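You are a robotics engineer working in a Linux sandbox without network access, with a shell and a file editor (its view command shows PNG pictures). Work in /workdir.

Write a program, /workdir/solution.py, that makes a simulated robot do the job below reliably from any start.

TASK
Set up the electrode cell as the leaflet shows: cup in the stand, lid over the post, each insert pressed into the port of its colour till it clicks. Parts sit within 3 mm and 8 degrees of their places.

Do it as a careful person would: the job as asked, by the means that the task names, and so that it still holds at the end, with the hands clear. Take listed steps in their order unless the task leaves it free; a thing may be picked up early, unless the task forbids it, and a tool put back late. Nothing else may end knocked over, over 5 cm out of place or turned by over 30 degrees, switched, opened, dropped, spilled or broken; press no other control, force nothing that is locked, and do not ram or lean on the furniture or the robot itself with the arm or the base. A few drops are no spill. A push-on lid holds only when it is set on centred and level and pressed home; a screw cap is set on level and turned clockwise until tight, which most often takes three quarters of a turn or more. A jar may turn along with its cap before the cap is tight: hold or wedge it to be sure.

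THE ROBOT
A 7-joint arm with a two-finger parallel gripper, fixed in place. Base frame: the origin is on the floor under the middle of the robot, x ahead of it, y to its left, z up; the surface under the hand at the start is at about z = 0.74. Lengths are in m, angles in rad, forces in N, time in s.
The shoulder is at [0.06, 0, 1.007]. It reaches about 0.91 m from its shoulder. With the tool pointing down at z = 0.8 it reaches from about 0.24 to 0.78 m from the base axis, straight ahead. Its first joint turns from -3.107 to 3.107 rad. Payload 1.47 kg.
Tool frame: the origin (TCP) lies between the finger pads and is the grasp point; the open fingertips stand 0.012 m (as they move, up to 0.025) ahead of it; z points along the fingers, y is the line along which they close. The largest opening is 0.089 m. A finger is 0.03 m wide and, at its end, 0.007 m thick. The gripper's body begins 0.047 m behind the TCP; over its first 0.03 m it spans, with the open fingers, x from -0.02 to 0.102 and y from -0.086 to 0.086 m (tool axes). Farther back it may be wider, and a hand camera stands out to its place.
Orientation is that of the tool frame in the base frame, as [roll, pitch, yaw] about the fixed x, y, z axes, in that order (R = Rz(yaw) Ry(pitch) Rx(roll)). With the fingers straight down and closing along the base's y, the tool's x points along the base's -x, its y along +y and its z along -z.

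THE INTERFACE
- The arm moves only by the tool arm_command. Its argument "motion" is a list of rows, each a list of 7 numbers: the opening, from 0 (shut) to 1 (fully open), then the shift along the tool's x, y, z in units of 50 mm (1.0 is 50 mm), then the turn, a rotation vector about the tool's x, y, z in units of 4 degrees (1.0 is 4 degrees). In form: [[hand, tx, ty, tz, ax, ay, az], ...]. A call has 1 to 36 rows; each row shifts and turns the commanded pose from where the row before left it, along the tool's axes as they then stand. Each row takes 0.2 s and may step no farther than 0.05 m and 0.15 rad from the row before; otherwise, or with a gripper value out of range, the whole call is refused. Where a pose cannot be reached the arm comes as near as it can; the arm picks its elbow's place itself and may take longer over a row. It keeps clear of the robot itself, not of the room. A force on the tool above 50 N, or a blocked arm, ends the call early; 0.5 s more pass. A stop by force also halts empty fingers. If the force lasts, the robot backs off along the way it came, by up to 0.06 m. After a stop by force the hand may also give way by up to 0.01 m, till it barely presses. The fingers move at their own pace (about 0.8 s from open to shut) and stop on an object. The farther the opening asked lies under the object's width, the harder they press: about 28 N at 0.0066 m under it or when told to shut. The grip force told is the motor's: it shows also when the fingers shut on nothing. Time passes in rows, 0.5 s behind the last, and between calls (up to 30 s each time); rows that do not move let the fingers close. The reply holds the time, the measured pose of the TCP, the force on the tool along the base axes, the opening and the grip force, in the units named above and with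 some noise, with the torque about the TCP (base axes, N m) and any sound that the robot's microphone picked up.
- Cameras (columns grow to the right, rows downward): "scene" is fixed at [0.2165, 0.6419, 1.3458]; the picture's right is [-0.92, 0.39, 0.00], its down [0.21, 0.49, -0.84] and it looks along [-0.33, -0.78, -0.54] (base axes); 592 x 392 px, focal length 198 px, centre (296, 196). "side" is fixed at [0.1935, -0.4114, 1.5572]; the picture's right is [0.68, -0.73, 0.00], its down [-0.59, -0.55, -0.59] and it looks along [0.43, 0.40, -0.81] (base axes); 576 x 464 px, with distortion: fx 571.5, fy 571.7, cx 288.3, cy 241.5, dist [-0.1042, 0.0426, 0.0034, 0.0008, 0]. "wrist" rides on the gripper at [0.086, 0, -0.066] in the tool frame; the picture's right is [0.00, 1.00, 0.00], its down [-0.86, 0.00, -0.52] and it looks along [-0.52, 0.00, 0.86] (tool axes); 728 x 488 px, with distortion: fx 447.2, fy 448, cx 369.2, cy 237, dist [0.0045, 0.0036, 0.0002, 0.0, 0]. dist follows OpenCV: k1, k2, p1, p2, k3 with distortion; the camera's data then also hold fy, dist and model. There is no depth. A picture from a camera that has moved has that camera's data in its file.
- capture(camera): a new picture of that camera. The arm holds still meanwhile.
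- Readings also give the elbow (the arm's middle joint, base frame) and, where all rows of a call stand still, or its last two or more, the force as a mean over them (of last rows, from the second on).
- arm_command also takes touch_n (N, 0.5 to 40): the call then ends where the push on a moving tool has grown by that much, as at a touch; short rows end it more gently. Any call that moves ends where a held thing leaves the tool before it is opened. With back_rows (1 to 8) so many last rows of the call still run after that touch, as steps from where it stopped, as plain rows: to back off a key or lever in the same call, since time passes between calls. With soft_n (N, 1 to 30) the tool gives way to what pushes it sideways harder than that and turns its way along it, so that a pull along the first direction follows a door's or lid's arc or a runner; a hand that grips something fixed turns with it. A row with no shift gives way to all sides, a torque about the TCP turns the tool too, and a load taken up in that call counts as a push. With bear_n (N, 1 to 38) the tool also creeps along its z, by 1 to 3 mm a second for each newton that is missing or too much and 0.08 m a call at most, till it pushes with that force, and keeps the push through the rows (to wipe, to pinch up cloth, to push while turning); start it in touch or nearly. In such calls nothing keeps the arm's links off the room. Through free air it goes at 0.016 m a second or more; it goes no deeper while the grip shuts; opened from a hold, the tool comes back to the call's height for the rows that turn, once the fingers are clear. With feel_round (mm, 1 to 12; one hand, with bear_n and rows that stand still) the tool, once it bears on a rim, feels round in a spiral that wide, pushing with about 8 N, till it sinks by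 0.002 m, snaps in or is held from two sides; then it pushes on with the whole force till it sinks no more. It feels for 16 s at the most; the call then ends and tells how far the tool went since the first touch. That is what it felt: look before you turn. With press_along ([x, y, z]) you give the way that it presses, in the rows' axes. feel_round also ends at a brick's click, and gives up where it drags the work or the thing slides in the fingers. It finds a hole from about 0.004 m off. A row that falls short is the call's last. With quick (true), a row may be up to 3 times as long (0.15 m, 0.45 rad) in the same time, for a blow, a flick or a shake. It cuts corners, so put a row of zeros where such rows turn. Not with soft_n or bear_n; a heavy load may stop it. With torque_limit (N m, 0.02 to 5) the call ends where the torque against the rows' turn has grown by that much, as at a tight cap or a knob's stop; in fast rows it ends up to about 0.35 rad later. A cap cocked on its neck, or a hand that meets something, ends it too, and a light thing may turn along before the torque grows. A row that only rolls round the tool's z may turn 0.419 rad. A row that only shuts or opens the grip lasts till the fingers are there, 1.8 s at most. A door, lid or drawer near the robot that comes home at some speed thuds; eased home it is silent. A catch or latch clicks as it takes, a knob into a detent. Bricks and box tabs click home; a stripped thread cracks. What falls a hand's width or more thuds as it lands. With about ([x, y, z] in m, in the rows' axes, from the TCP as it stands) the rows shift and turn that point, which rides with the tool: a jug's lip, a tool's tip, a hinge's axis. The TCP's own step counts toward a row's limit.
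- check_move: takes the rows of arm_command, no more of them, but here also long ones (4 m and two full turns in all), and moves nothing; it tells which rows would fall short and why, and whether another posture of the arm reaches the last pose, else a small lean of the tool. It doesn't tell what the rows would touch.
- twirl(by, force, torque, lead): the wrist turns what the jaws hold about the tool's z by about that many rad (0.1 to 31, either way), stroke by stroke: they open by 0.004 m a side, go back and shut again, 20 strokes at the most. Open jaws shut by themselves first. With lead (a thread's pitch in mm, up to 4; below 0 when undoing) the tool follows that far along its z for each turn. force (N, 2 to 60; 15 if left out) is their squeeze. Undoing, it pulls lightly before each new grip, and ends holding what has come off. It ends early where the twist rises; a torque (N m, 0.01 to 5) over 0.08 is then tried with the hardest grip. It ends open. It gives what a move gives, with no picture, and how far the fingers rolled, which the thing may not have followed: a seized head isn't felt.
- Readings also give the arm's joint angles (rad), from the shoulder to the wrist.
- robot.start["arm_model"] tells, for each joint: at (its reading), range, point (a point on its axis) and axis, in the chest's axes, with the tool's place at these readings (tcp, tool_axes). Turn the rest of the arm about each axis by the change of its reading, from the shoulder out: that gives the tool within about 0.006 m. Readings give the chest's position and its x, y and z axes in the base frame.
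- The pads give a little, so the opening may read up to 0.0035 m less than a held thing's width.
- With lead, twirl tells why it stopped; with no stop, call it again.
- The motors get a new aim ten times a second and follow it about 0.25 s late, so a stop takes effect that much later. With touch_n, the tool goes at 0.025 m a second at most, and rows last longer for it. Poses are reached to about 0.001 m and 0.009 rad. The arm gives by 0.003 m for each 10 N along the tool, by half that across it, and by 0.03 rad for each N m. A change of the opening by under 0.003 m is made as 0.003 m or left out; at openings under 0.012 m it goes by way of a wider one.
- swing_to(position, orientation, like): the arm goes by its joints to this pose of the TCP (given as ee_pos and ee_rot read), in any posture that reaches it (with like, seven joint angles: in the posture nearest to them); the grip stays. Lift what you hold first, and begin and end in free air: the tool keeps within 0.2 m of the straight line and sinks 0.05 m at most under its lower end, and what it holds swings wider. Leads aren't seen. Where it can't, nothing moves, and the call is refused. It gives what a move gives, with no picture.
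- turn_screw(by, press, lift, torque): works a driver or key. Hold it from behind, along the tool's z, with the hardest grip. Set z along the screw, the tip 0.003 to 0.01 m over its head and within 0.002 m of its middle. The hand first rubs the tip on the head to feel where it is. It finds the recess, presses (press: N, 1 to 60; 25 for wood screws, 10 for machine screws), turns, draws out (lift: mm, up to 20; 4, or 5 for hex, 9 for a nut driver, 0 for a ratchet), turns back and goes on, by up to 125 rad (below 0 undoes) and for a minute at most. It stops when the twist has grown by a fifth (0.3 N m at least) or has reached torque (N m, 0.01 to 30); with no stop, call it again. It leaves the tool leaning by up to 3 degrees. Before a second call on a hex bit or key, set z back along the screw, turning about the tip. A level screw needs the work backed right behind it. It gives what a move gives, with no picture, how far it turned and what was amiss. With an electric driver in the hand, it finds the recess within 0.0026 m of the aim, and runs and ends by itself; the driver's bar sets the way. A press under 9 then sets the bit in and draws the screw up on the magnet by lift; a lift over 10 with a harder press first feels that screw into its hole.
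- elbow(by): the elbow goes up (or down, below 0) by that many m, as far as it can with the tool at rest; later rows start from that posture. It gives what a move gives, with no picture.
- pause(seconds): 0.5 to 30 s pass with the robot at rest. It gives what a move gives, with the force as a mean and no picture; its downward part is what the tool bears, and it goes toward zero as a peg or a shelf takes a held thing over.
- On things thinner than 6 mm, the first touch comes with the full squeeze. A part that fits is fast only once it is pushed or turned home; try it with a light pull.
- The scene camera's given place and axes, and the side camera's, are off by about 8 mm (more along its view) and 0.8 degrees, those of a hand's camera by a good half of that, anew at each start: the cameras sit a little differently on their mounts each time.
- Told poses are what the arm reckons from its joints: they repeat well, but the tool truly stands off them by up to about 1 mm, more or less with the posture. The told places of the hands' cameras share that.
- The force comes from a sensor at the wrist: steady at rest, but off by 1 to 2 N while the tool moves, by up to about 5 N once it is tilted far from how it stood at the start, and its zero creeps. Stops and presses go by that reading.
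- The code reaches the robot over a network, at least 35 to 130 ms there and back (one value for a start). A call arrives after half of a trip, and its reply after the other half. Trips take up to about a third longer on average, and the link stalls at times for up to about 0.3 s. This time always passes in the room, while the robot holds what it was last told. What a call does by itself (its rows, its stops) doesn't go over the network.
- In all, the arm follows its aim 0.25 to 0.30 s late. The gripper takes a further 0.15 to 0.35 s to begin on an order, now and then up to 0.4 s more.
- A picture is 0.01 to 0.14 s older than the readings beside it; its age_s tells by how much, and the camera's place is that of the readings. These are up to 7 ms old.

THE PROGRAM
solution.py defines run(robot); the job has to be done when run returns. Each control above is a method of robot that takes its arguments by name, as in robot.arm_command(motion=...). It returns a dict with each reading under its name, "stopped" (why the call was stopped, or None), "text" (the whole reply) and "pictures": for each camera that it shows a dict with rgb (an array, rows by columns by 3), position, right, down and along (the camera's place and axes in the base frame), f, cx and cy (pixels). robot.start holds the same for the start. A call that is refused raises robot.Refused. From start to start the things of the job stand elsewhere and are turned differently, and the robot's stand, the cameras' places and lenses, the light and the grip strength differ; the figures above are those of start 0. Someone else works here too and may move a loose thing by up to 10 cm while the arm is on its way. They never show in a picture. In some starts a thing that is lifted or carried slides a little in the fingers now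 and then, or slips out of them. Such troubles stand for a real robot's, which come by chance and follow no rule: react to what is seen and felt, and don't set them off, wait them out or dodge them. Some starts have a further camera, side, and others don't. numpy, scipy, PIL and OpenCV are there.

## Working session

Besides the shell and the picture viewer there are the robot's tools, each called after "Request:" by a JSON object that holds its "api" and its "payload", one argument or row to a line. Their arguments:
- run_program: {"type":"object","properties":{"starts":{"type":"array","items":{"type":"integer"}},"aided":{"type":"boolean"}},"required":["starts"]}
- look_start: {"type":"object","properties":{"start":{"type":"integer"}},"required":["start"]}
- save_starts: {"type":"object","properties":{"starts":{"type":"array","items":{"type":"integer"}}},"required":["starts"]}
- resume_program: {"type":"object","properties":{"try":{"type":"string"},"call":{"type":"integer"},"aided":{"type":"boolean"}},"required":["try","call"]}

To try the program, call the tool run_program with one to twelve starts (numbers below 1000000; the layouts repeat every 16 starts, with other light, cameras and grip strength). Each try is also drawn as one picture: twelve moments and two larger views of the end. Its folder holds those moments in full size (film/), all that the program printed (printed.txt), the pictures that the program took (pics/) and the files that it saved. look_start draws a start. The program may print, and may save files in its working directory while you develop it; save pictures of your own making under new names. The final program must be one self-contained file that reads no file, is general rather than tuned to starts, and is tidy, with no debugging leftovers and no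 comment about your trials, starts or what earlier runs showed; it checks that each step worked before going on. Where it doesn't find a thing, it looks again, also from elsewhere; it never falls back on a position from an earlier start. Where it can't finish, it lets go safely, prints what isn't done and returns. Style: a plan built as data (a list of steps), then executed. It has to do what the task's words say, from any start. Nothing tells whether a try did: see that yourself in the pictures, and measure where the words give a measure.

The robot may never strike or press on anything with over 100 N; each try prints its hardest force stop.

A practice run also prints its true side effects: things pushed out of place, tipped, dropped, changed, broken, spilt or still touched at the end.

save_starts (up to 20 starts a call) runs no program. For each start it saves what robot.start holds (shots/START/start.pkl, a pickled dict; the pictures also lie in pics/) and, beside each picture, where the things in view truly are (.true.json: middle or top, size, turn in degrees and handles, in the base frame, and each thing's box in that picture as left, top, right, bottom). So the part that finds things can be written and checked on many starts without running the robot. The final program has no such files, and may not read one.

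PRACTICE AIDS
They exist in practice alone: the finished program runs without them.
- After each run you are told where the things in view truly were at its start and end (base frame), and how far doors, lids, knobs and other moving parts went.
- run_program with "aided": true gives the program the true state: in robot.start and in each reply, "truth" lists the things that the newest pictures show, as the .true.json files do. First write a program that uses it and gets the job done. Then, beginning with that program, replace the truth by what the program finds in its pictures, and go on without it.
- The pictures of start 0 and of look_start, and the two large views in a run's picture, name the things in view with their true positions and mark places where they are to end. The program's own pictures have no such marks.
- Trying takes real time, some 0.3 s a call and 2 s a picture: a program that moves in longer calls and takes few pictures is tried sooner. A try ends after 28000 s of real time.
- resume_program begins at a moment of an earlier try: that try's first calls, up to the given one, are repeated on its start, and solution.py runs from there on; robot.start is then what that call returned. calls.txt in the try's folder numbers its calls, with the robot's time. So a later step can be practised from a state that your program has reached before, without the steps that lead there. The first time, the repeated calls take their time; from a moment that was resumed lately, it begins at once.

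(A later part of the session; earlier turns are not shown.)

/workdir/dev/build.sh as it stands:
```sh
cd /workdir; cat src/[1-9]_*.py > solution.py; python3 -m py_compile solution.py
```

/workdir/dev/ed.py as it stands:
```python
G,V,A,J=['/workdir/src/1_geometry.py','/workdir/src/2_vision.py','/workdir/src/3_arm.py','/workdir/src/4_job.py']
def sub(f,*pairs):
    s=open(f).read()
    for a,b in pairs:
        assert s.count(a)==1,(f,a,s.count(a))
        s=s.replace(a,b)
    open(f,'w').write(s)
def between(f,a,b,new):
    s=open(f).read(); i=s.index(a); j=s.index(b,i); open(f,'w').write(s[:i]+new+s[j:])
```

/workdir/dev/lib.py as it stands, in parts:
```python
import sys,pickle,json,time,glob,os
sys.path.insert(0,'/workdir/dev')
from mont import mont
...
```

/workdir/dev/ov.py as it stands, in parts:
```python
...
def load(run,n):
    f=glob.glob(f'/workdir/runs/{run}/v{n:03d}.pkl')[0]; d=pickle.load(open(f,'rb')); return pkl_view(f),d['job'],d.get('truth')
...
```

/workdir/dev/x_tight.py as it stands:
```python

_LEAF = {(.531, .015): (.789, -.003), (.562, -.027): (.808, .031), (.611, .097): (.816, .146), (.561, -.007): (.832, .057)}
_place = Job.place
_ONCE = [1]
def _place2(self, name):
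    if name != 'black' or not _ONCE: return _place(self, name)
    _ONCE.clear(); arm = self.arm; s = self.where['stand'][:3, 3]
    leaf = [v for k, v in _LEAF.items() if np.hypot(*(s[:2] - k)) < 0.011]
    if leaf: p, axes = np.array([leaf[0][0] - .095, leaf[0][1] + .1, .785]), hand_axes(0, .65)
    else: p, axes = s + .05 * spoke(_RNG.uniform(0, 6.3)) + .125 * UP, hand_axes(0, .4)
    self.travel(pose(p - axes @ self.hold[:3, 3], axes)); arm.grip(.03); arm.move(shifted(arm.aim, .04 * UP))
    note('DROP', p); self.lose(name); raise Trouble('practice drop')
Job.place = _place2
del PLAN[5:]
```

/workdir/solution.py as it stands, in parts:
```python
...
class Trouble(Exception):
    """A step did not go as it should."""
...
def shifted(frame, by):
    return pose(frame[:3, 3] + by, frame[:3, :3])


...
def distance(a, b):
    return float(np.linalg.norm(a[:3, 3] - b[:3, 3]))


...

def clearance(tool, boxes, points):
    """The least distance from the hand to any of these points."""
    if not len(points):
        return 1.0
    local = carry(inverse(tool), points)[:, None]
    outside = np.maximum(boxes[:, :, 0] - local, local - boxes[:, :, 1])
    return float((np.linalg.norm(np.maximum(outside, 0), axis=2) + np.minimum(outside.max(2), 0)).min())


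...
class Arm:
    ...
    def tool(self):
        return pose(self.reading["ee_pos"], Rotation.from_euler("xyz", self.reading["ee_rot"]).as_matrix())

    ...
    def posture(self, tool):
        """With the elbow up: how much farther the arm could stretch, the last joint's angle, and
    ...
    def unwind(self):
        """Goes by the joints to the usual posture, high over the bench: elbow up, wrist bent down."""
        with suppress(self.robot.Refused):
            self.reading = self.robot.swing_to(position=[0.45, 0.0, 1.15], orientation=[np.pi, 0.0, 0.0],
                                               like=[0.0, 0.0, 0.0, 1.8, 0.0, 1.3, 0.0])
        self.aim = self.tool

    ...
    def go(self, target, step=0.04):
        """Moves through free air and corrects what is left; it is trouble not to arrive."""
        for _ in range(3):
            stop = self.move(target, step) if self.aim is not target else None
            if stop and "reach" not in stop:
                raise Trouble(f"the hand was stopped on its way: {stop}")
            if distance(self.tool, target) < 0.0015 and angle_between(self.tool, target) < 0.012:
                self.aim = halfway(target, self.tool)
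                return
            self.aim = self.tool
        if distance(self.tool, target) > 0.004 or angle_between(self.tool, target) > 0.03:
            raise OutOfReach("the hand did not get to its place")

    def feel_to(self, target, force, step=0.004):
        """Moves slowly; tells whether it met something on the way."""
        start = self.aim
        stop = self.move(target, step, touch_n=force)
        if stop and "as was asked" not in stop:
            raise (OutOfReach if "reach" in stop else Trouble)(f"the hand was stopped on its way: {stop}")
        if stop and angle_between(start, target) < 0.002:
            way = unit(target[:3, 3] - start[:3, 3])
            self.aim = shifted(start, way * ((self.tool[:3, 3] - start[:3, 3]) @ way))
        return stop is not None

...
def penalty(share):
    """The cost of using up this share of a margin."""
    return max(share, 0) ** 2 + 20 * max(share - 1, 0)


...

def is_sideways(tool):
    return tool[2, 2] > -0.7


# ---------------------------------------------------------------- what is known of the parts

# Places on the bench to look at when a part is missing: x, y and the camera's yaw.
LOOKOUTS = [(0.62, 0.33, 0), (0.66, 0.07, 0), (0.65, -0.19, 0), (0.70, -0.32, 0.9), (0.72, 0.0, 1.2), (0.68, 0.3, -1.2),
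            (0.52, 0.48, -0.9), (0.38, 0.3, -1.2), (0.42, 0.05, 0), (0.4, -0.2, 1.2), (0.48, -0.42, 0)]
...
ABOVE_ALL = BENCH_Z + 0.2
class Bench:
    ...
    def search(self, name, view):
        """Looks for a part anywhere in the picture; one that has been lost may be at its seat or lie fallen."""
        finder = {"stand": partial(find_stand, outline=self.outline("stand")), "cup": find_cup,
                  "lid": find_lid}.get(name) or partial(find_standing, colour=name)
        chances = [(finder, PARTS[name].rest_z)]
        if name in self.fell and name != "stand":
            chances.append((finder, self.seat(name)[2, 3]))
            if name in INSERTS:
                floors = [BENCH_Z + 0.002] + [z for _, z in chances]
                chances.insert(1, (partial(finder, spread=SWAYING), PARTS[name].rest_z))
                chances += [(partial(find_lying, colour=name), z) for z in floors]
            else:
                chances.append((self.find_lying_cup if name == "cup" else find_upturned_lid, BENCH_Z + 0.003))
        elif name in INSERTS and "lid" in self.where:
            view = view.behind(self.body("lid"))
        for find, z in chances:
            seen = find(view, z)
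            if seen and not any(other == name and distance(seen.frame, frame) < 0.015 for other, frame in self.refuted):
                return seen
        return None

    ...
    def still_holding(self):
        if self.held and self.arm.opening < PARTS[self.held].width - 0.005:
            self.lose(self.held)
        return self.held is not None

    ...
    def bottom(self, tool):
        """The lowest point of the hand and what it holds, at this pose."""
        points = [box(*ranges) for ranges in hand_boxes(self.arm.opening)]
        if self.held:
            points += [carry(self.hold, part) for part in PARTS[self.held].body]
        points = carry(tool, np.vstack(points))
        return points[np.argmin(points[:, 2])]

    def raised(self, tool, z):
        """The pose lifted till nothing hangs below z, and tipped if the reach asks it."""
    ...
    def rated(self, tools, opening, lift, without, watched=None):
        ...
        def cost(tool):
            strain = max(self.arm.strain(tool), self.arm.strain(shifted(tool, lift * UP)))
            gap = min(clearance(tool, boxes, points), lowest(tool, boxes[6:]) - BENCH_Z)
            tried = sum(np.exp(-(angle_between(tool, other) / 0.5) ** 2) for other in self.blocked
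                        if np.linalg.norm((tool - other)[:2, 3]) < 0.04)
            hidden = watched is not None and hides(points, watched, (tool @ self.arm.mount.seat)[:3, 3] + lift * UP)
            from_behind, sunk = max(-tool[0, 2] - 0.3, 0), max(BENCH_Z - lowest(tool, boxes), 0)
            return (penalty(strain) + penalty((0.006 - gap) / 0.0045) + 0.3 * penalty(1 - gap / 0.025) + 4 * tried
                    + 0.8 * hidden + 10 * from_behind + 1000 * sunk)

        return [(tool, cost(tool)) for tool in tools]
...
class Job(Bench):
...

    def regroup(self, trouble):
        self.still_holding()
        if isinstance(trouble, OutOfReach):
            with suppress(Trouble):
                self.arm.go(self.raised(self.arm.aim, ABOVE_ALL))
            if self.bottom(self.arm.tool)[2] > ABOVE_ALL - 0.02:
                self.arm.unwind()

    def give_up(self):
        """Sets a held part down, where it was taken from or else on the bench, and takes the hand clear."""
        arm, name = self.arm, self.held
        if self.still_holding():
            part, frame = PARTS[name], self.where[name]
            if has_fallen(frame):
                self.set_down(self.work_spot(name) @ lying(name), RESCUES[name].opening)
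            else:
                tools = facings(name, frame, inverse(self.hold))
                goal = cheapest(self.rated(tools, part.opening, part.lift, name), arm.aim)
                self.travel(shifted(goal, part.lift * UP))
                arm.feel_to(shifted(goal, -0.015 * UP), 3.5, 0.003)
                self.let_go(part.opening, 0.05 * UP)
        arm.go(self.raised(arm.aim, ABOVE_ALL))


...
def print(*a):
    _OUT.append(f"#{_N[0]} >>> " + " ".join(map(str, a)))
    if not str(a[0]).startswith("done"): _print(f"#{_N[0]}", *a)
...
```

Request:
{"api": "run_program", "payload": {
  "starts": [301,304,305,312,306,310,313,315],
  "aided": true
}}

```text
start 301: the program ran to its end; ended at 411 s after 220 calls; force stops 0; side effects: none; picture: runs/026_start301/film.png
truly, at the start (base frame, m): cell stand middle [0.531, 0.015, 0.797], turned -108.0 degrees; glass cell cup middle [0.623, 0.297, 0.78], turned 116.0 degrees; cell lid middle [0.557, 0.197, 0.757], turned 28.0 degrees; port stopper middle [0.567, -0.327, 0.816], turned -73.0 degrees; gas inlet tube middle [0.556, -0.292, 0.803], turned -73.0 degrees; counter electrode middle [0.545, -0.258, 0.812], turned -73.0 degrees; reference electrode middle [0.535, -0.224, 0.819], turned -73.0 degrees; working electrode middle [0.524, -0.189, 0.827], turned -73.0 degrees; electrode holder middle [0.545, -0.258, 0.778], turned -73.0 degrees; cell leaflet middle [0.789, -0.003, 0.873], turned -82.0 degrees
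truly, at the end (base frame, m): 
#45 cup in the stand: the hand was stopped on its way: stopped in row 7: the held thing left the tool; the commanded pose is now the measured one
#104 cup in the stand: the hand was stopped on its way: stopped in row 7: the held thing left the tool; the commanded pose is now the measured one
#175 black insert in its port: practice drop
#188 black insert in its port: the hand did not get to its place
#193 black insert in its port: the hand did not get to its place
#198 black insert in its port: the hand did not get to its place
#201 black insert in its port: the hand was stopped on its way: stopped in row 2: the arm was blocked; the commanded pose is now the measured one
#205 black insert in its port: the hand did not get to its place
#208 black insert in its port: the hand was stopped on its way: stopped in row 2: the arm was blocked; the commanded pose is now the measured one
#212 black insert in its port: the hand did not get to its place
#217 black insert in its port: the hand did not get to its place
#220 black insert in its port: the hand was stopped on its way: stopped in row 2: the arm was blocked; the commanded pose is now the measured one
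#220 not done: black insert in its port; black insert clicked home

start 304: the program ran to its end; ended at 348 s after 183 calls; force stops 0; side effects: none; picture: runs/026_start304/film.png
truly, at the start (base frame, m): cell stand middle [0.562, -0.027, 0.797], turned 176.0 degrees; glass cell cup middle [0.573, 0.269, 0.783], turned 103.0 degrees; cell lid middle [0.598, 0.128, 0.757], turned -105.0 degrees; port stopper middle [0.583, -0.34, 0.816], turned -98.0 degrees; gas inlet tube middle [0.588, -0.304, 0.803], turned -98.0 degrees; counter electrode middle [0.593, -0.269, 0.812], turned -98.0 degrees; reference electrode middle [0.598, -0.233, 0.819], turned -98.0 degrees; working electrode middle [0.602, -0.197, 0.827], turned -98.0 degrees; electrode holder middle [0.593, -0.269, 0.778], turned -98.0 degrees
truly, at the end (base frame, m): cell stand middle [0.562, -0.027, 0.797], turned 176.0 degrees; glass cell cup middle [0.562, -0.022, 0.797], turned 163.0 degrees; cell lid middle [0.561, -0.035, 0.834], turned 178.0 degrees; port stopper middle [0.562, -0.007, 0.844], turned -14.0 degrees; gas inlet tube middle [0.588, -0.304, 0.803], turned -98.0 degrees; counter electrode middle [0.593, -0.268, 0.812], turned -98.0 degrees; reference electrode middle [0.597, -0.233, 0.819], turned -98.0 degrees; working electrode middle [0.602, -0.197, 0.827], turned -98.0 degrees; cell leaflet middle [0.808, 0.031, 0.873], turned -90.0 degrees; cell parts board middle [0.61, 0.219, 0.744], turned -79.0 degrees; electrode holder middle [0.593, -0.269, 0.778], turned -98.0 degrees
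#104 black insert in its port: practice drop

start 305: the program ran to its end; ended at 395 s after 212 calls; force stops 0; side effects: none; picture: runs/026_start305/film.png
truly, at the start (base frame, m): cell stand middle [0.611, 0.097, 0.797], turned -114.0 degrees; glass cell cup middle [0.516, 0.414, 0.781], turned -31.0 degrees; cell lid middle [0.521, 0.249, 0.757], turned -29.0 degrees; port stopper middle [0.579, -0.233, 0.816], turned -96.0 degrees; gas inlet tube middle [0.583, -0.197, 0.803], turned -96.0 degrees; counter electrode middle [0.587, -0.162, 0.812], turned -96.0 degrees; reference electrode middle [0.591, -0.126, 0.819], turned -96.0 degrees; working electrode middle [0.595, -0.09, 0.827], turned -96.0 degrees; cell parts board middle [0.544, 0.31, 0.744], turned -73.0 degrees; electrode holder middle [0.587, -0.162, 0.778], turned -96.0 degrees; cell leaflet middle [0.816, 0.146, 0.873], turned -89.0 degrees
truly, at the end (base frame, m): cell stand middle [0.611, 0.097, 0.797], turned -114.0 degrees; glass cell cup middle [0.606, 0.098, 0.797], turned -46.0 degrees; cell lid middle [0.617, 0.093, 0.834], turned -112.0 degrees; port stopper middle [0.591, 0.104, 0.844], turned 117.0 degrees; gas inlet tube middle [0.583, -0.197, 0.803], turned -96.0 degrees; counter electrode middle [0.587, -0.162, 0.812], turned -96.0 degrees; reference electrode middle [0.591, -0.126, 0.819], turned -96.0 degrees; working electrode middle [0.595, -0.09, 0.827], turned -96.0 degrees; cell leaflet middle [0.816, 0.146, 0.873], turned -89.0 degrees; cell parts board middle [0.544, 0.31, 0.744], turned -73.0 degrees; electrode holder middle [0.588, -0.162, 0.778], turned -96.0 degrees
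#103 black insert in its port: practice drop
#129 black insert in its port: the hand was stopped on its way: stopped in row 6: the held thing left the tool; the commanded pose is now the measured one

start 312: the program ran to its end; ended at 353 s after 185 calls; force stops 0; side effects: none; picture: runs/026_start312/film.png
truly, at the start (base frame, m): cell stand middle [0.561, -0.007, 0.797], turned 115.0 degrees; glass cell cup middle [0.536, 0.253, 0.78], turned 65.0 degrees; cell lid middle [0.649, 0.245, 0.757], turned -31.0 degrees; port stopper middle [0.583, -0.296, 0.816], turned -89.0 degrees; gas inlet tube middle [0.583, -0.26, 0.803], turned -89.0 degrees; counter electrode middle [0.582, -0.224, 0.812], turned -89.0 degrees; reference electrode middle [0.582, -0.188, 0.819], turned -89.0 degrees; working electrode middle [0.582, -0.152, 0.827], turned -89.0 degrees; cell parts board middle [0.61, 0.21, 0.744], turned -90.0 degrees
truly, at the end (base frame, m): cell stand middle [0.561, -0.007, 0.797], turned 115.0 degrees; glass cell cup middle [0.565, -0.005, 0.797], turned 64.0 degrees; cell lid middle [0.553, -0.01, 0.834], turned 116.0 degrees; port stopper middle [0.578, 0.002, 0.844], turned 83.0 degrees; gas inlet tube middle [0.583, -0.26, 0.803], turned -89.0 degrees; counter electrode middle [0.582, -0.224, 0.812], turned -89.0 degrees; reference electrode middle [0.582, -0.188, 0.819], turned -89.0 degrees; working electrode middle [0.582, -0.152, 0.827], turned -89.0 degrees; cell leaflet middle [0.832, 0.057, 0.873], turned -91.0 degrees; electrode holder middle [0.583, -0.224, 0.778], turned -89.0 degrees; cell parts board middle [0.61, 0.21, 0.744], turned -90.0 degrees
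#101 black insert in its port: practice drop

start 306: the program ran to its end; ended at 644 s after 309 calls; force stops 0; side effects: none; picture: runs/026_start306/film.png
truly, at the start (base frame, m): cell stand middle [0.561, 0.141, 0.797], turned 9.0 degrees; glass cell cup middle [0.585, 0.444, 0.783], turned 18.0 degrees; cell lid middle [0.618, 0.287, 0.757], turned -86.0 degrees; port stopper middle [0.568, -0.184, 0.816], turned -75.0 degrees; gas inlet tube middle [0.559, -0.149, 0.803], turned -75.0 degrees; counter electrode middle [0.55, -0.115, 0.812], turned -75.0 degrees; reference electrode middle [0.541, -0.08, 0.819], turned -75.0 degrees; working electrode middle [0.532, -0.045, 0.827], turned -75.0 degrees; electrode holder middle [0.55, -0.115, 0.778], turned -75.0 degrees
truly, at the end (base frame, m): cell stand middle [0.561, 0.141, 0.797], turned 9.0 degrees; glass cell cup middle [0.561, 0.136, 0.797], turned 77.0 degrees; cell lid middle [0.559, 0.148, 0.834], turned 7.0 degrees; port stopper middle [0.341, 0.311, 0.747], turned -132.0 degrees; gas inlet tube middle [0.56, -0.149, 0.803], turned -75.0 degrees; counter electrode middle [0.55, -0.114, 0.812], turned -75.0 degrees; reference electrode middle [0.541, -0.08, 0.819], turned -75.0 degrees; working electrode middle [0.532, -0.045, 0.827], turned -75.0 degrees; cell parts board middle [0.56, 0.359, 0.744], turned -88.0 degrees
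#109 black insert in its port: practice drop
#152 black insert in its port: the fingers did not close on the black
#222 black insert in its port: the hand was stopped on its way: stopped in row 8: the arm was blocked (forearm on something outside); the commanded pose is now the measured one
#233 black insert in its port: the hand was stopped on its way: stopped in row 8: the arm was blocked (forearm on something outside); the commanded pose is now the measured one
#244 black insert in its port: the hand was stopped on its way: stopped in row 8: the arm was blocked (forearm on something outside); the commanded pose is now the measured one
#255 black insert in its port: the hand was stopped on its way: stopped in row 8: the arm was blocked (forearm on something outside); the commanded pose is now the measured one
#267 black insert in its port: the hand was stopped on its way: stopped in row 8: the arm was blocked (forearm on something outside); the commanded pose is now the measured one
#278 black insert in its port: the hand was stopped on its way: stopped in row 8: the arm was blocked (forearm on something outside); the commanded pose is now the measured one
#289 black insert in its port: the hand was stopped on its way: stopped in row 8: the arm was blocked (forearm on something outside); the commanded pose is now the measured one
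#300 black insert in its port: the hand was stopped on its way: stopped in row 7: the arm was blocked (forearm on something outside); the commanded pose is now the measured one
#300 not done: black insert in its port; black insert clicked home

start 310: the program ran to its end; ended at 339 s after 187 calls; force stops 0; side effects: none; picture: runs/026_start310/film.png
truly, at the start (base frame, m): cell stand middle [0.616, 0.096, 0.797], turned -156.0 degrees; glass cell cup middle [0.621, 0.368, 0.783], turned 9.0 degrees; cell lid middle [0.61, 0.249, 0.757], turned -93.0 degrees; port stopper middle [0.651, -0.232, 0.816], turned -98.0 degrees; gas inlet tube middle [0.656, -0.196, 0.803], turned -98.0 degrees; counter electrode middle [0.661, -0.161, 0.812], turned -98.0 degrees; reference electrode middle [0.666, -0.125, 0.819], turned -98.0 degrees; working electrode middle [0.672, -0.09, 0.827], turned -98.0 degrees; cell parts board middle [0.612, 0.291, 0.744], turned -93.0 degrees
truly, at the end (base frame, m): cell stand middle [0.616, 0.096, 0.797], turned -156.0 degrees; glass cell cup middle [0.614, 0.101, 0.797], turned -50.0 degrees; cell lid middle [0.619, 0.089, 0.834], turned -155.0 degrees; port stopper middle [0.607, 0.114, 0.844], turned -97.0 degrees; gas inlet tube middle [0.656, -0.196, 0.803], turned -98.0 degrees; counter electrode middle [0.661, -0.161, 0.812], turned -98.0 degrees; reference electrode middle [0.666, -0.125, 0.819], turned -98.0 degrees; working electrode middle [0.672, -0.09, 0.827], turned -98.0 degrees; cell parts board middle [0.612, 0.291, 0.744], turned -93.0 degrees; cell leaflet middle [0.839, 0.207, 0.873], turned -95.0 degrees; electrode holder middle [0.661, -0.161, 0.778], turned -98.0 degrees
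#102 black insert in its port: practice drop

start 313: the program ran to its end; ended at 396 s after 209 calls; force stops 0; side effects: none; picture: runs/026_start313/film.png
truly, at the start (base frame, m): cell stand middle [0.604, 0.017, 0.797], turned -91.0 degrees; glass cell cup middle [0.663, 0.363, 0.783], turned 66.0 degrees; cell lid middle [0.651, 0.196, 0.758], turned -44.0 degrees; port stopper middle [0.647, -0.28, 0.816], turned -102.0 degrees; gas inlet tube middle [0.654, -0.245, 0.803], turned -102.0 degrees; counter electrode middle [0.662, -0.209, 0.812], turned -102.0 degrees; reference electrode middle [0.669, -0.174, 0.819], turned -102.0 degrees; working electrode middle [0.677, -0.139, 0.826], turned -102.0 degrees
truly, at the end (base frame, m): cell stand middle [0.604, 0.017, 0.797], turned -91.0 degrees; glass cell cup middle [0.599, 0.017, 0.797], turned 66.0 degrees; cell lid middle [0.611, 0.016, 0.834], turned -91.0 degrees; port stopper middle [0.583, 0.017, 0.844], turned -95.0 degrees; gas inlet tube middle [0.654, -0.244, 0.803], turned -102.0 degrees; counter electrode middle [0.661, -0.209, 0.812], turned -102.0 degrees; reference electrode middle [0.669, -0.174, 0.819], turned -102.0 degrees; working electrode middle [0.676, -0.139, 0.827], turned -102.0 degrees; electrode holder middle [0.661, -0.209, 0.778], turned -102.0 degrees; cell leaflet middle [0.898, 0.034, 0.873], turned -86.0 degrees; cell parts board middle [0.631, 0.293, 0.744], turned -95.0 degrees
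#119 black insert in its port: practice drop

start 315: the program ran to its end; ended at 331 s after 178 calls; force stops 0; side effects: none; picture: runs/026_start315/film.png
truly, at the start (base frame, m): cell stand middle [0.641, 0.092, 0.797], turned -156.0 degrees; glass cell cup middle [0.59, 0.411, 0.783], turned -99.0 degrees; cell lid middle [0.537, 0.296, 0.753], turned 83.0 degrees; port stopper middle [0.598, -0.213, 0.816], turned -92.0 degrees; gas inlet tube middle [0.599, -0.177, 0.803], turned -92.0 degrees; counter electrode middle [0.6, -0.141, 0.812], turned -92.0 degrees; reference electrode middle [0.602, -0.105, 0.819], turned -92.0 degrees; working electrode middle [0.603, -0.069, 0.827], turned -92.0 degrees; cell parts board middle [0.608, 0.332, 0.744], turned -87.0 degrees
truly, at the end (base frame, m): cell stand middle [0.641, 0.092, 0.797], turned -156.0 degrees; glass cell cup middle [0.638, 0.096, 0.797], turned -159.0 degrees; cell lid middle [0.643, 0.085, 0.834], turned -154.0 degrees; port stopper middle [0.631, 0.11, 0.844], turned -136.0 degrees; gas inlet tube middle [0.599, -0.177, 0.803], turned -92.0 degrees; counter electrode middle [0.6, -0.141, 0.812], turned -92.0 degrees; reference electrode middle [0.602, -0.105, 0.819], turned -92.0 degrees; working electrode middle [0.603, -0.069, 0.827], turned -92.0 degrees; cell leaflet middle [0.85, 0.119, 0.873], turned -95.0 degrees; cell parts board middle [0.608, 0.332, 0.744], turned -87.0 degrees; electrode holder middle [0.6, -0.141, 0.778], turned -92.0 degrees
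#102 black insert in its port: practice drop
```

```bash
cd /workdir; cp old/solution_021.py solution.py; echo 301; awk '/DROP/{on=1} on' runs/026_start301/notes.txt | grep -v "track" | sed -E "s/the commanded p.*//; s/black insert in its port: //" | cut -c1-165 | head -30; python3 - <<'E'
import pickle
L=pickle.load(open('/workdir/runs/026_start301/log.pkl','rb'))
for i in (174,178,181,184,186,187,200): print(i,L[i][0],L[i][2].get('joint angles'),L[i][2].get('elbow'))
E
echo 306; awk '/DROP/{on=1} on' runs/026_start306/notes.txt | grep -v "track\|^  \." | sed -E "s/the commanded p.*//; s/black insert in its port: //" | cut -c1-130 | grep -v "search black None" | head -24; grep -B7 "^#222 >>>" runs/026_start306/notes.txt | cut -c1-120
```

```text
301
#175 DROP (0.69 0.10 0.79)
#175 >>> practice drop
  .176 t357.9 arm_c 4  p[0.6763, 0.0965, 0.889] F[-0.49, -0.18, 0.74] w0.0295 g0.1 j7 0.145 
#177 search black None
  .178 t361.2 arm_c 7  p[0.6373, 0.0869, 1.0705] F[-0.88, -0.06, 0.71] w0.0295 g0.0 j7 -0.017 
  .179 t362.4 arm_c 3  p[0.6373, 0.087, 1.0702] F[-0.63, 0.03, 0.47] w0.0295 g0.1 j7 -0.017 
  .180 t364.4 arm_c 3  p[0.6373, 0.087, 1.0702] F[-0.61, 0.04, 0.45] w0.0887 g0.0 j7 -0.017 
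#181 search black None
  .182 t368.8 arm_c 13  p[0.6586, 0.229, 1.0445] F[-0.33, 0.14, 0.57] w0.0887 g0.1 j7 -1.084 
  .183 t370.0 arm_c 3  p[0.659, 0.2278, 1.0445] F[-0.45, -0.01, 0.44] w0.0887 g0.0 j7 -1.086 
#184 search black [1105.4 -292.7 749.4] h135.8 z[-0.717 0.697] s0.87/68
  .185 t373.1 arm_c 3  p[0.6595, 0.228, 1.0448] F[-0.42, 0.05, 0.43] w0.0295 g0.1 j7 -1.086 
  .186 t374.6 arm_c 19  p[0.7578, 0.1108, 1.03] F[-0.8, 0.2, 1.2] w0.0295 g0.1 j7 -1.508 {'out of reach, approached as far as the arm can': 'row 4 (row 4: the arm is
  .187 t375.4 arm_c 16  p[0.7583, 0.1078, 1.0276] F[-0.5, -0.1, 0.6] w0.0295 g0.1 j7 -1.518 {'out of reach, approached as far as the arm can': 'row 1 (row 1: the arm
  .188 t376.4 arm_c 16  p[0.7602, 0.104, 1.0266] F[-0.4, 0.2, 0.6] w0.0295 g0.2 j7 -1.522 {'out of reach, approached as far as the arm can': 'row 1 (row 1: the arm i
#188 >>> the hand did not get to its place
  .189 t378.2 swing 0 ['position=[0.45, 0.0, 1.15]', 'orientation=[3.141592653589793, 0.0, 0.0]', 'like=[0.0, 0.0, 0.0, 1.8, 0.0, 1.3, 0.0]'] p[0.6527, 0.0341, 1.124
  .190 t379.4 arm_c 3  p[0.6534, 0.035, 1.1243] F[-0.41, 0.15, 0.42] w0.0295 g0.1 j7 -0.838 {'the wrist leant on something, up to 5 N': ''}
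  .191 t380.7 arm_c 17  p[0.7219, -0.0158, 1.0994] F[-0.3, 0.2, 0.0] w0.0295 g0.1 j7 -1.157 {'out of reach, approached as far as the arm can': 'row 3 (row 3: the arm
  .192 t381.5 arm_c 14  p[0.7234, -0.0174, 1.0985] F[-0.7, 0.0, 0.4] w0.0295 g0.0 j7 -1.164 {'out of reach, approached as far as the arm can': 'row 1 (row 1: the arm
  .193 t382.4 arm_c 14  p[0.7245, -0.0183, 1.0976] F[-0.4, 0.1, 0.7] w0.0295 g0.0 j7 -1.166 {'out of reach, approached as far as the arm can': 'row 1 (row 1: the arm
#193 >>> the hand did not get to its place
  .194 t384.0 swing 0 ['position=[0.45, 0.0, 1.15]', 'orientation=[3.141592653589793, 0.0, 0.0]', 'like=[0.0, 0.0, 0.0, 1.8, 0.0, 1.3, 0.0]'] p[0.6742, -0.0132, 1.12
  .195 t385.2 arm_c 3  p[0.6743, -0.0131, 1.1243] F[-0.38, 0.0, 0.55] w0.0295 g0.0 j7 -0.84 {'the wrist leant on something, up to 5 N': '', 'hardest press of base, t
  .196 t386.2 arm_c 16  p[0.695, -0.0279, 1.1167] F[-0.6, 0.1, 0.3] w0.0295 g0.1 j7 -0.935 {'out of reach, approached as far as the arm can': 'row 1 (row 1: the arm 
  .197 t387.2 arm_c 15  p[0.6978, -0.0302, 1.1145] F[-0.2, 0.0, 0.6] w0.0295 g0.1 j7 -0.955 {'out of reach, approached as far as the arm can': 'row 1 (row 1: the arm
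  .198 t388.0 arm_c 15  p[0.6981, -0.0313, 1.1136] F[-0.4, 0.1, 0.5] w0.0295 g0.1 j7 -0.965 {'out of reach, approached as far as the arm can': 'row 1 (row 1: the arm
#198 >>> the hand did not get to its place
  .199 t389.5 swing 0 ['position=[0.45, 0.0, 1.15]', 'orientation=[3.141592653589793, 0.0, 0.0]', 'like=[0.0, 0.0, 0.0, 1.8, 0.0, 1.3, 0.0]'] p[0.6678, -0.0253, 1.12
  .200 t390.7 arm_c 3  p[0.6675, -0.0253, 1.1231] F[-0.46, -0.04, 0.5] w0.0295 g0.2 j7 -0.752 {'the wrist leant on something, up to 18 N': '', 'hardest press of base
174 arm_command [0.48, 0.45, -0.304, 2.161, 0.103, -0.091, 0.136] [0.22, 0.0657, 1.249]
178 arm_command [0.56, 0.023, -0.415, 1.887, 0.016, 0.782, -0.017] [0.118, 0.0109, 1.2992]
181 arm_command [0.518, 0.574, -0.183, 1.058, -0.012, 1.447, -1.084] [0.2411, 0.0922, 1.225]
184 arm_command [0.517, 0.574, -0.183, 1.056, -0.012, 1.447, -1.086] [0.2411, 0.0922, 1.225]
186 arm_command [0.218, 0.953, -0.136, 0.475, 0.028, 1.576, -1.518] [0.324, 0.051, 1.1339]
187 arm_command [0.209, 0.976, -0.134, 0.438, 0.03, 1.588, -1.522] [0.3269, 0.05, 1.1282]
200 arm_command [-0.044, 0.67, 0.002, 0.632, -0.002, 1.836, -0.749] [0.283, -0.01, 1.204]
306
#109 DROP (0.51 0.13 0.89)
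#109 >>> practice drop
#111 search black [509.2 95.0 756.9] h-36.7 z[0.802 -0.597] s0.95/94
#120 approach ['black'] (49.79 5.21 -231.82) 139.356 [510.1 96.2 776.7] h52.9 z[0.028 -0.021] (0.27 2.49 0.53) 20.890
#124 approach ['black'] (-0.51 -0.09 -0.12) 0.144 [510.1 96.2 776.7] h52.9 z[0.028 -0.021] (0.27 2.49 0.53) 20.890
#127 floor black True 9.826 (-1.00 0.40 1.90)
#130 load black -0.280
#134 set down black (0.06 -0.78 -0.37) (0.30 1.57 0.49)
#142 approach ['black'] (0.14 0.98 1.66) 7.138 [347.4 319.9 765.9] h-131.2 z[-0.082 -0.093] (0.26 -0.011 0.56) 0.991
#146 approach ['black'] (-0.53 0.24 -1.06) 0.290 [346.8 319.5 765.3] h-131.1 z[-0.078 -0.090] (0.27 -0.011 0.55) 1.455
#148 floor black True 2.432 (-0.80 -0.50 0.80)
#152 >>> the fingers did not close on the black
#158 search black [376.5 405.8 744.7] h63.7 z[0.442 0.897] s0.95/94
#158 approach ['black'] (40.51 101.94 -1.33) 75.151 [380.0 412.9 764.3] h-116.3 z[0.001 0.002] (0.20 -0.20 0.63) 0.439
#163 approach ['black'] (-1.26 0.63 2.07) 7.050 [379.1 413.7 766.1] h-116.2 z[-0.055 -0.112] (0.17 -0.17 0.71) 0.794
#167 approach ['black'] (-1.06 -3.23 -0.60) 10.100 [378.0 411.1 765.3] h-116.5 z[0.022 0.045] (0.22 -0.22 0.55) 0.124
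#171 approach ['black'] (0.64 1.09 -0.016) 8.457 [378.9 413.2 766.2] h-116.4 z[-0.044 -0.088] (0.18 -0.17 0.69) 0.450
#175 approach ['black'] (-0.47 -0.89 0.07) 0.180 [379.1 413.3 766.8] h-116.4 z[-0.046 -0.092] (0.18 -0.17 0.69) 0.450
#177 floor black True 0.701 (-0.40 -0.40 0.60)
#180 load black 0.200
#185 set down black (0.15 0.51 -0.36) (0.30 1.20 0.50)
#198 approach ['black'] (48.90 14.10 -242.84) 92.900 [353.6 296.4 766.7] h138.2 z[-0.005 0.012] (0.31 1.49 0.47) 0
#202 approach ['black'] (-1.15 1.99 -1.55) 2.482 [352.2 297.9 765.6] h138.0 z[0.029 -0.019] (0.31 1.61 0.47) 0
#205 floor black True 1.002 (0.000 -0.50 0.90)
#220 hold black moved (-0.014 -0.08 0.013) (-0.16 -0.026 -0.000) [-18.6 -0.2 19.8] h-180.0 z[1.000 0.000] s0.93/57
#220 track lid [560.3 135.9 843.9] h8.1 z[-0.004 0.002] s0.90/62 [560.3 135.9 843.9] h8.1 z[-0.005 0.002] s0.92/61
#220 track stand [561.6 136.5 761.4] h8.9 z[-0.000 -0.000] s0.00/0 [561.6 136.5 761.4] h8.9 z[-0.000 -0.000] s0.00/0
#220 search stand None
#220 approach ['lid'] (-0.83 -0.18 0.70) 0.416 [544.2 112.8 862.5] h-157.0 z[0.921 0.390] (0.31 -0.08 0.26) 1.092
  .221 t463.6 arm_c 3  p[0.5449, 0.1131, 0.8852] F[-1.19, 0.58, -1.92] w0.0127 g27.6 j7 -0.44 
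  .222 t466.4 arm_c 15 ['touch_n=3.5'] p[0.5442, 0.1128, 0.884] F[-1.8, 0.6, -2.0] w0.0127 g27.8 j7 -0.487 {'the forearm
#222 >>> black insert in its port: the hand was stopped on its way: stopped in row 8: the arm was blocked (forearm on so
```

```bash
cd /workdir; python3 - <<'E'
from PIL import Image
import glob
W=Image.new('RGB',(1280,800))
for i,k in enumerate((301,306)):
    W.paste(Image.open(f'runs/026_start{k}/film.png').crop((0,600,1280,1000)),(0,400*i))
W.save('/tmp/a.png')
E
```

```text
(no output)
```

View /tmp/a.png

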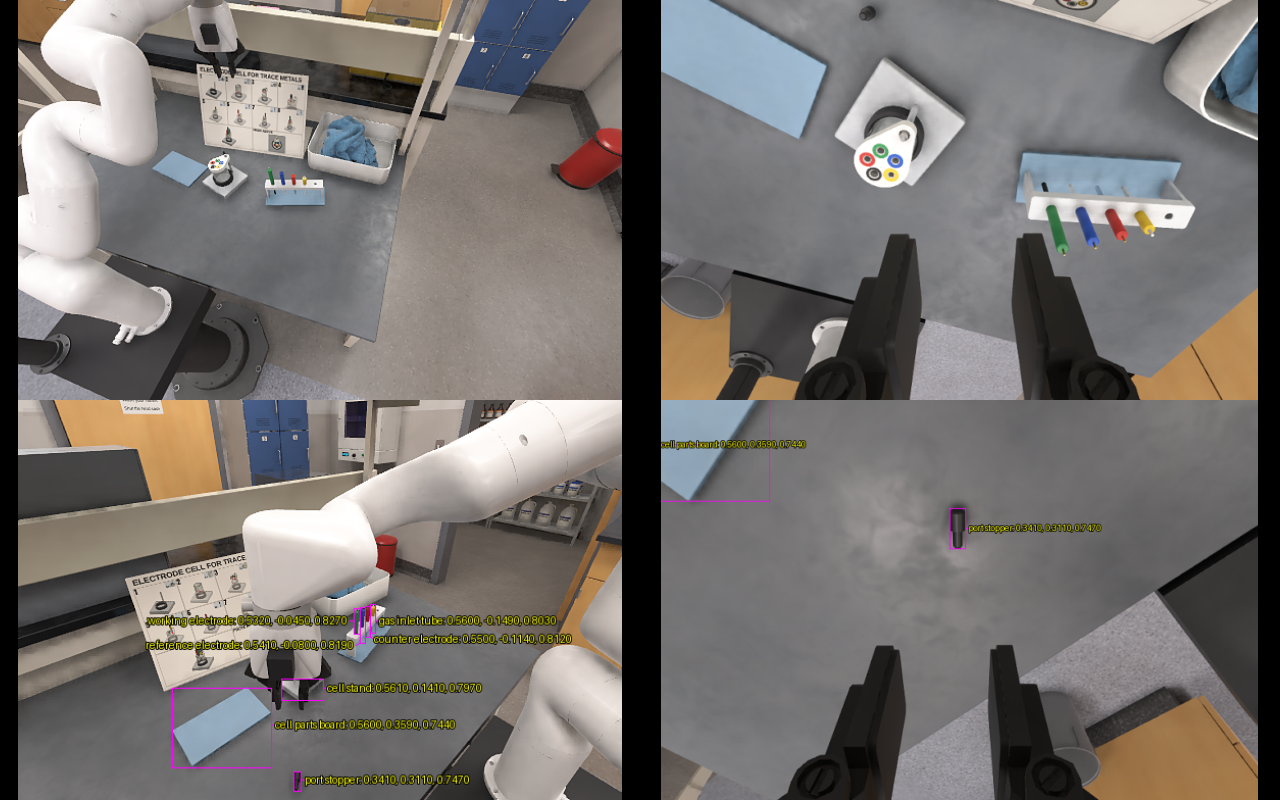

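```bash
cd /workdir; python3 - <<'E'
import pickle,glob,re,numpy as np
from scipy.spatial.transform import Rotation as R
for k in (301,306):
    L=pickle.load(open(f'/workdir/runs/026_start{k}/log.pkl','rb'))
    out=[(i+1,[key+str(v) for key,v in r.items() if 'leant' in key or 'hardest' in key]) for i,(n,kw,r) in enumerate(L) if any('leant' in key for key in r)]
    print(k,out[0],out[-1])
print('sideways placements: run, tool xy z-dir, joints, elbow')
for f in sorted(glob.glob('/workdir/runs/02[0-6]*/log.pkl')):
    L=pickle.load(open(f,'rb'))
    for n,kw,r in L:
        if kw.get('touch_n')==3.5 and 'ee_rot' in r:
            M=R.from_euler('xyz',r['ee_rot']).as_matrix()
            if M[2,2]>-.5:
                print(f[14:26],np.round(r['ee_pos'],2),np.round(M[:2,2],2),np.round(r['joint angles'],1),np.round(r['elbow'],2),'BLOCKED' if 'blocked' in str(r['stopped']) else ''); break
import collections
c=collections.Counter()
for f in glob.glob('/workdir/runs/*/log.pkl'):
    if any('leant' in key for n,kw,r in pickle.load(open(f,'rb')) for key in r): c[f[14:-8]]+=1
print(sorted(c), len(glob.glob('/workdir/runs/*/log.pkl')))
E
```

```text
301 (189, ['the wrist leant on something, up to 35 N']) (220, ['the wrist leant on something, up to 26 N', 'hardest press of base, trunk or arm so far40 N'])
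306 (222, ['the forearm leant on something, up to 53 N', 'hardest press of base, trunk or arm so far52 N']) (301, ['the forearm leant on something, up to 6 N', 'hardest press of base, trunk or arm so far54 N'])
sideways placements: run, tool xy z-dir, joints, elbow
020_start112 [ 0.54 -0.03  0.88] [0.54 0.84] [ 1.2 -1.8 -1.9  2.4 -0.3  0.6 -1.6] [ 0.   -0.28  0.93] 
020_start118 [0.62 0.13 0.89] [ 0.19 -0.98] [ 0.5  1.   0.2  1.2 -1.4  2.   2.4] [0.29 0.15 1.11] 
020_start121 [0.58 0.02 0.88] [ 0.49 -0.87] [ 0.2  0.7  0.4  2.1 -1.7  1.8  2.7] [0.27 0.06 1.21] 
024_start320 [0.56 0.01 0.87] [ 0.45 -0.89] [ 0.1  0.7  0.5  2.1 -1.7  1.9  2.7] [0.28 0.04 1.2 ] 
026_start304 [0.55 0.01 0.86] [ 0.46 -0.89] [ 0.2  0.7  0.4  2.1 -1.6  1.8  2.8] [0.27 0.06 1.21] 
026_start305 [0.58 0.12 0.86] [ 0.61 -0.8 ] [ 0.5  0.7  0.2  2.  -1.6  1.7  2.7] [0.25 0.13 1.19] 
026_start306 [0.54 0.11 0.88] [0.92 0.39] [-0.4  1.   0.5  2.5 -0.5 -1.6 -0.5] [ 0.31 -0.09  1.14] BLOCKED
026_start310 [0.59 0.13 0.86] [ 0.64 -0.77] [ 0.7  0.7  0.1  2.  -1.6  1.6  2.7] [0.24 0.14 1.19] 
026_start312 [0.58 0.02 0.86] [-0.32 -0.95] [ 0.7  1.3 -0.6  1.  -0.6  2.   2.2] [0.29 0.18 1.04] 
026_start313 [0.57 0.03 0.86] [ 0.48 -0.87] [ 0.1  0.8  0.5  2.  -1.7  1.9  2.7] [0.29 0.05 1.19] 
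026_start315 [0.62 0.13 0.86] [ 0.64 -0.77] [ 0.3  0.8  0.4  1.9 -1.8  1.8  2.6] [0.28 0.1  1.18] 
['026_start301', '026_start306'] 120
```

```bash
cd /workdir; python3 - <<'E'
import sys; sys.path.insert(0,'/workdir/dev')
from ed import *
sub(A,('''def clearance(tool, boxes, points):''','''def trouble_at(stop):
    kind = OutOfReach if "reach" in stop or "blocked" in stop else Trouble
    return kind(f"the hand was stopped on its way: {stop}")


def clearance(tool, boxes, points):'''),
('''                raise Trouble(f"the hand was stopped on its way: {stop}")
''','''                raise trouble_at(stop)
'''),
('''            raise (OutOfReach if "reach" in stop else Trouble)(f"the hand was stopped on its way: {stop}")
''','''            raise trouble_at(stop)
'''))
sub(J,('''def is_sideways(tool):
    return tool[2, 2] > -0.7
''','''def is_sideways(tool):
    return tool[2, 2] > -0.7


def is_at_hand(frame):
    """Whether this place is on the bench and within the arm's reach."""
    return frame[0, 3] > 0.25 and np.linalg.norm(frame[:2, 3]) < 0.87
'''),
('''            if seen and not any(other == name and distance(seen.frame, frame) < 0.015 for other, frame in self.refuted):
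''','''            if seen and is_at_hand(seen.frame) and not any(other == name and distance(seen.frame, frame) < 0.015
                                                           for other, frame in self.refuted):
'''),
('''            return (penalty(strain) + penalty((0.006 - gap) / 0.0045) + 0.3 * penalty(1 - gap / 0.025) + 4 * tried
                    + 0.8 * hidden + 10 * from_behind + 1000 * sunk)
''','''            folded = max(self.arm.posture(tool).spare - 0.21, 0) if is_sideways(tool) else 0
            return (penalty(strain) + penalty((0.006 - gap) / 0.0045) + 0.3 * penalty(1 - gap / 0.025) + 4 * tried
                    + 0.8 * hidden + 10 * from_behind + 1000 * sunk + 80 * folded)
'''))
between(J,'    def regroup(self, trouble):','    def give_up','''    def regroup(self, trouble):
        """Where the arm did not get through, it notes the pose, draws up and back and takes its usual posture."""
        arm = self.arm
        self.still_holding()
        if isinstance(trouble, OutOfReach):
            self.blocked.append(arm.tool)
            with suppress(Trouble):
                arm.go(self.raised(arm.aim, ABOVE_ALL))
                arm.go(shifted(arm.aim, min(0.5 - arm.aim[0, 3], 0) * X))
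            if self.bottom(arm.tool)[2] > ABOVE_ALL - 0.02:
                arm.unwind()

''')
E
python3 dev/clean.py; for k in 304 305 312 310 313 315; do echo -n "$k: "; awk '/DROP/{on=1} on' runs/026_start$k/notes.txt | grep -m1 -B6 " load " | grep -o " w0\.[0-9]* g2[0-9]" | head -1 | tr '\n' ' '; awk '/DROP/{on=1} on' runs/026_start$k/notes.txt | grep -m1 "search black \[" | cut -c1-60; done
sh dev/build.sh; cat dev/x_tight.py >> solution.py; python3 -m py_compile solution.py && echo ok
```

```text
unused ['run']
unused local cup_outline {'_eye'}
undefined []
1618 lines
304:  w0.0129 g28 #110 search black [648.7 95.2 746.9] h67.2 z[0.388 0.922] s1
305:  w0.0129 g27 #109 search black [733.6 244.1 812.6] h-0.0 z[0.000 0.000] s
312:  w0.0129 g27 #107 search black [653.6 165.9 749.0] h-3.8 z[0.998 -0.067] 
310:  w0.0128 g27 #104 search black [668.1 240.3 815.5] h-0.0 z[0.000 0.000] s
313:  w0.0129 g27 #121 search black [580.2 22.6 816.5] h-0.0 z[0.000 0.000] s0
315:  w0.0128 g28 #104 search black [552.7 167.8 745.3] h-63.9 z[0.440 -0.898]
ok
```

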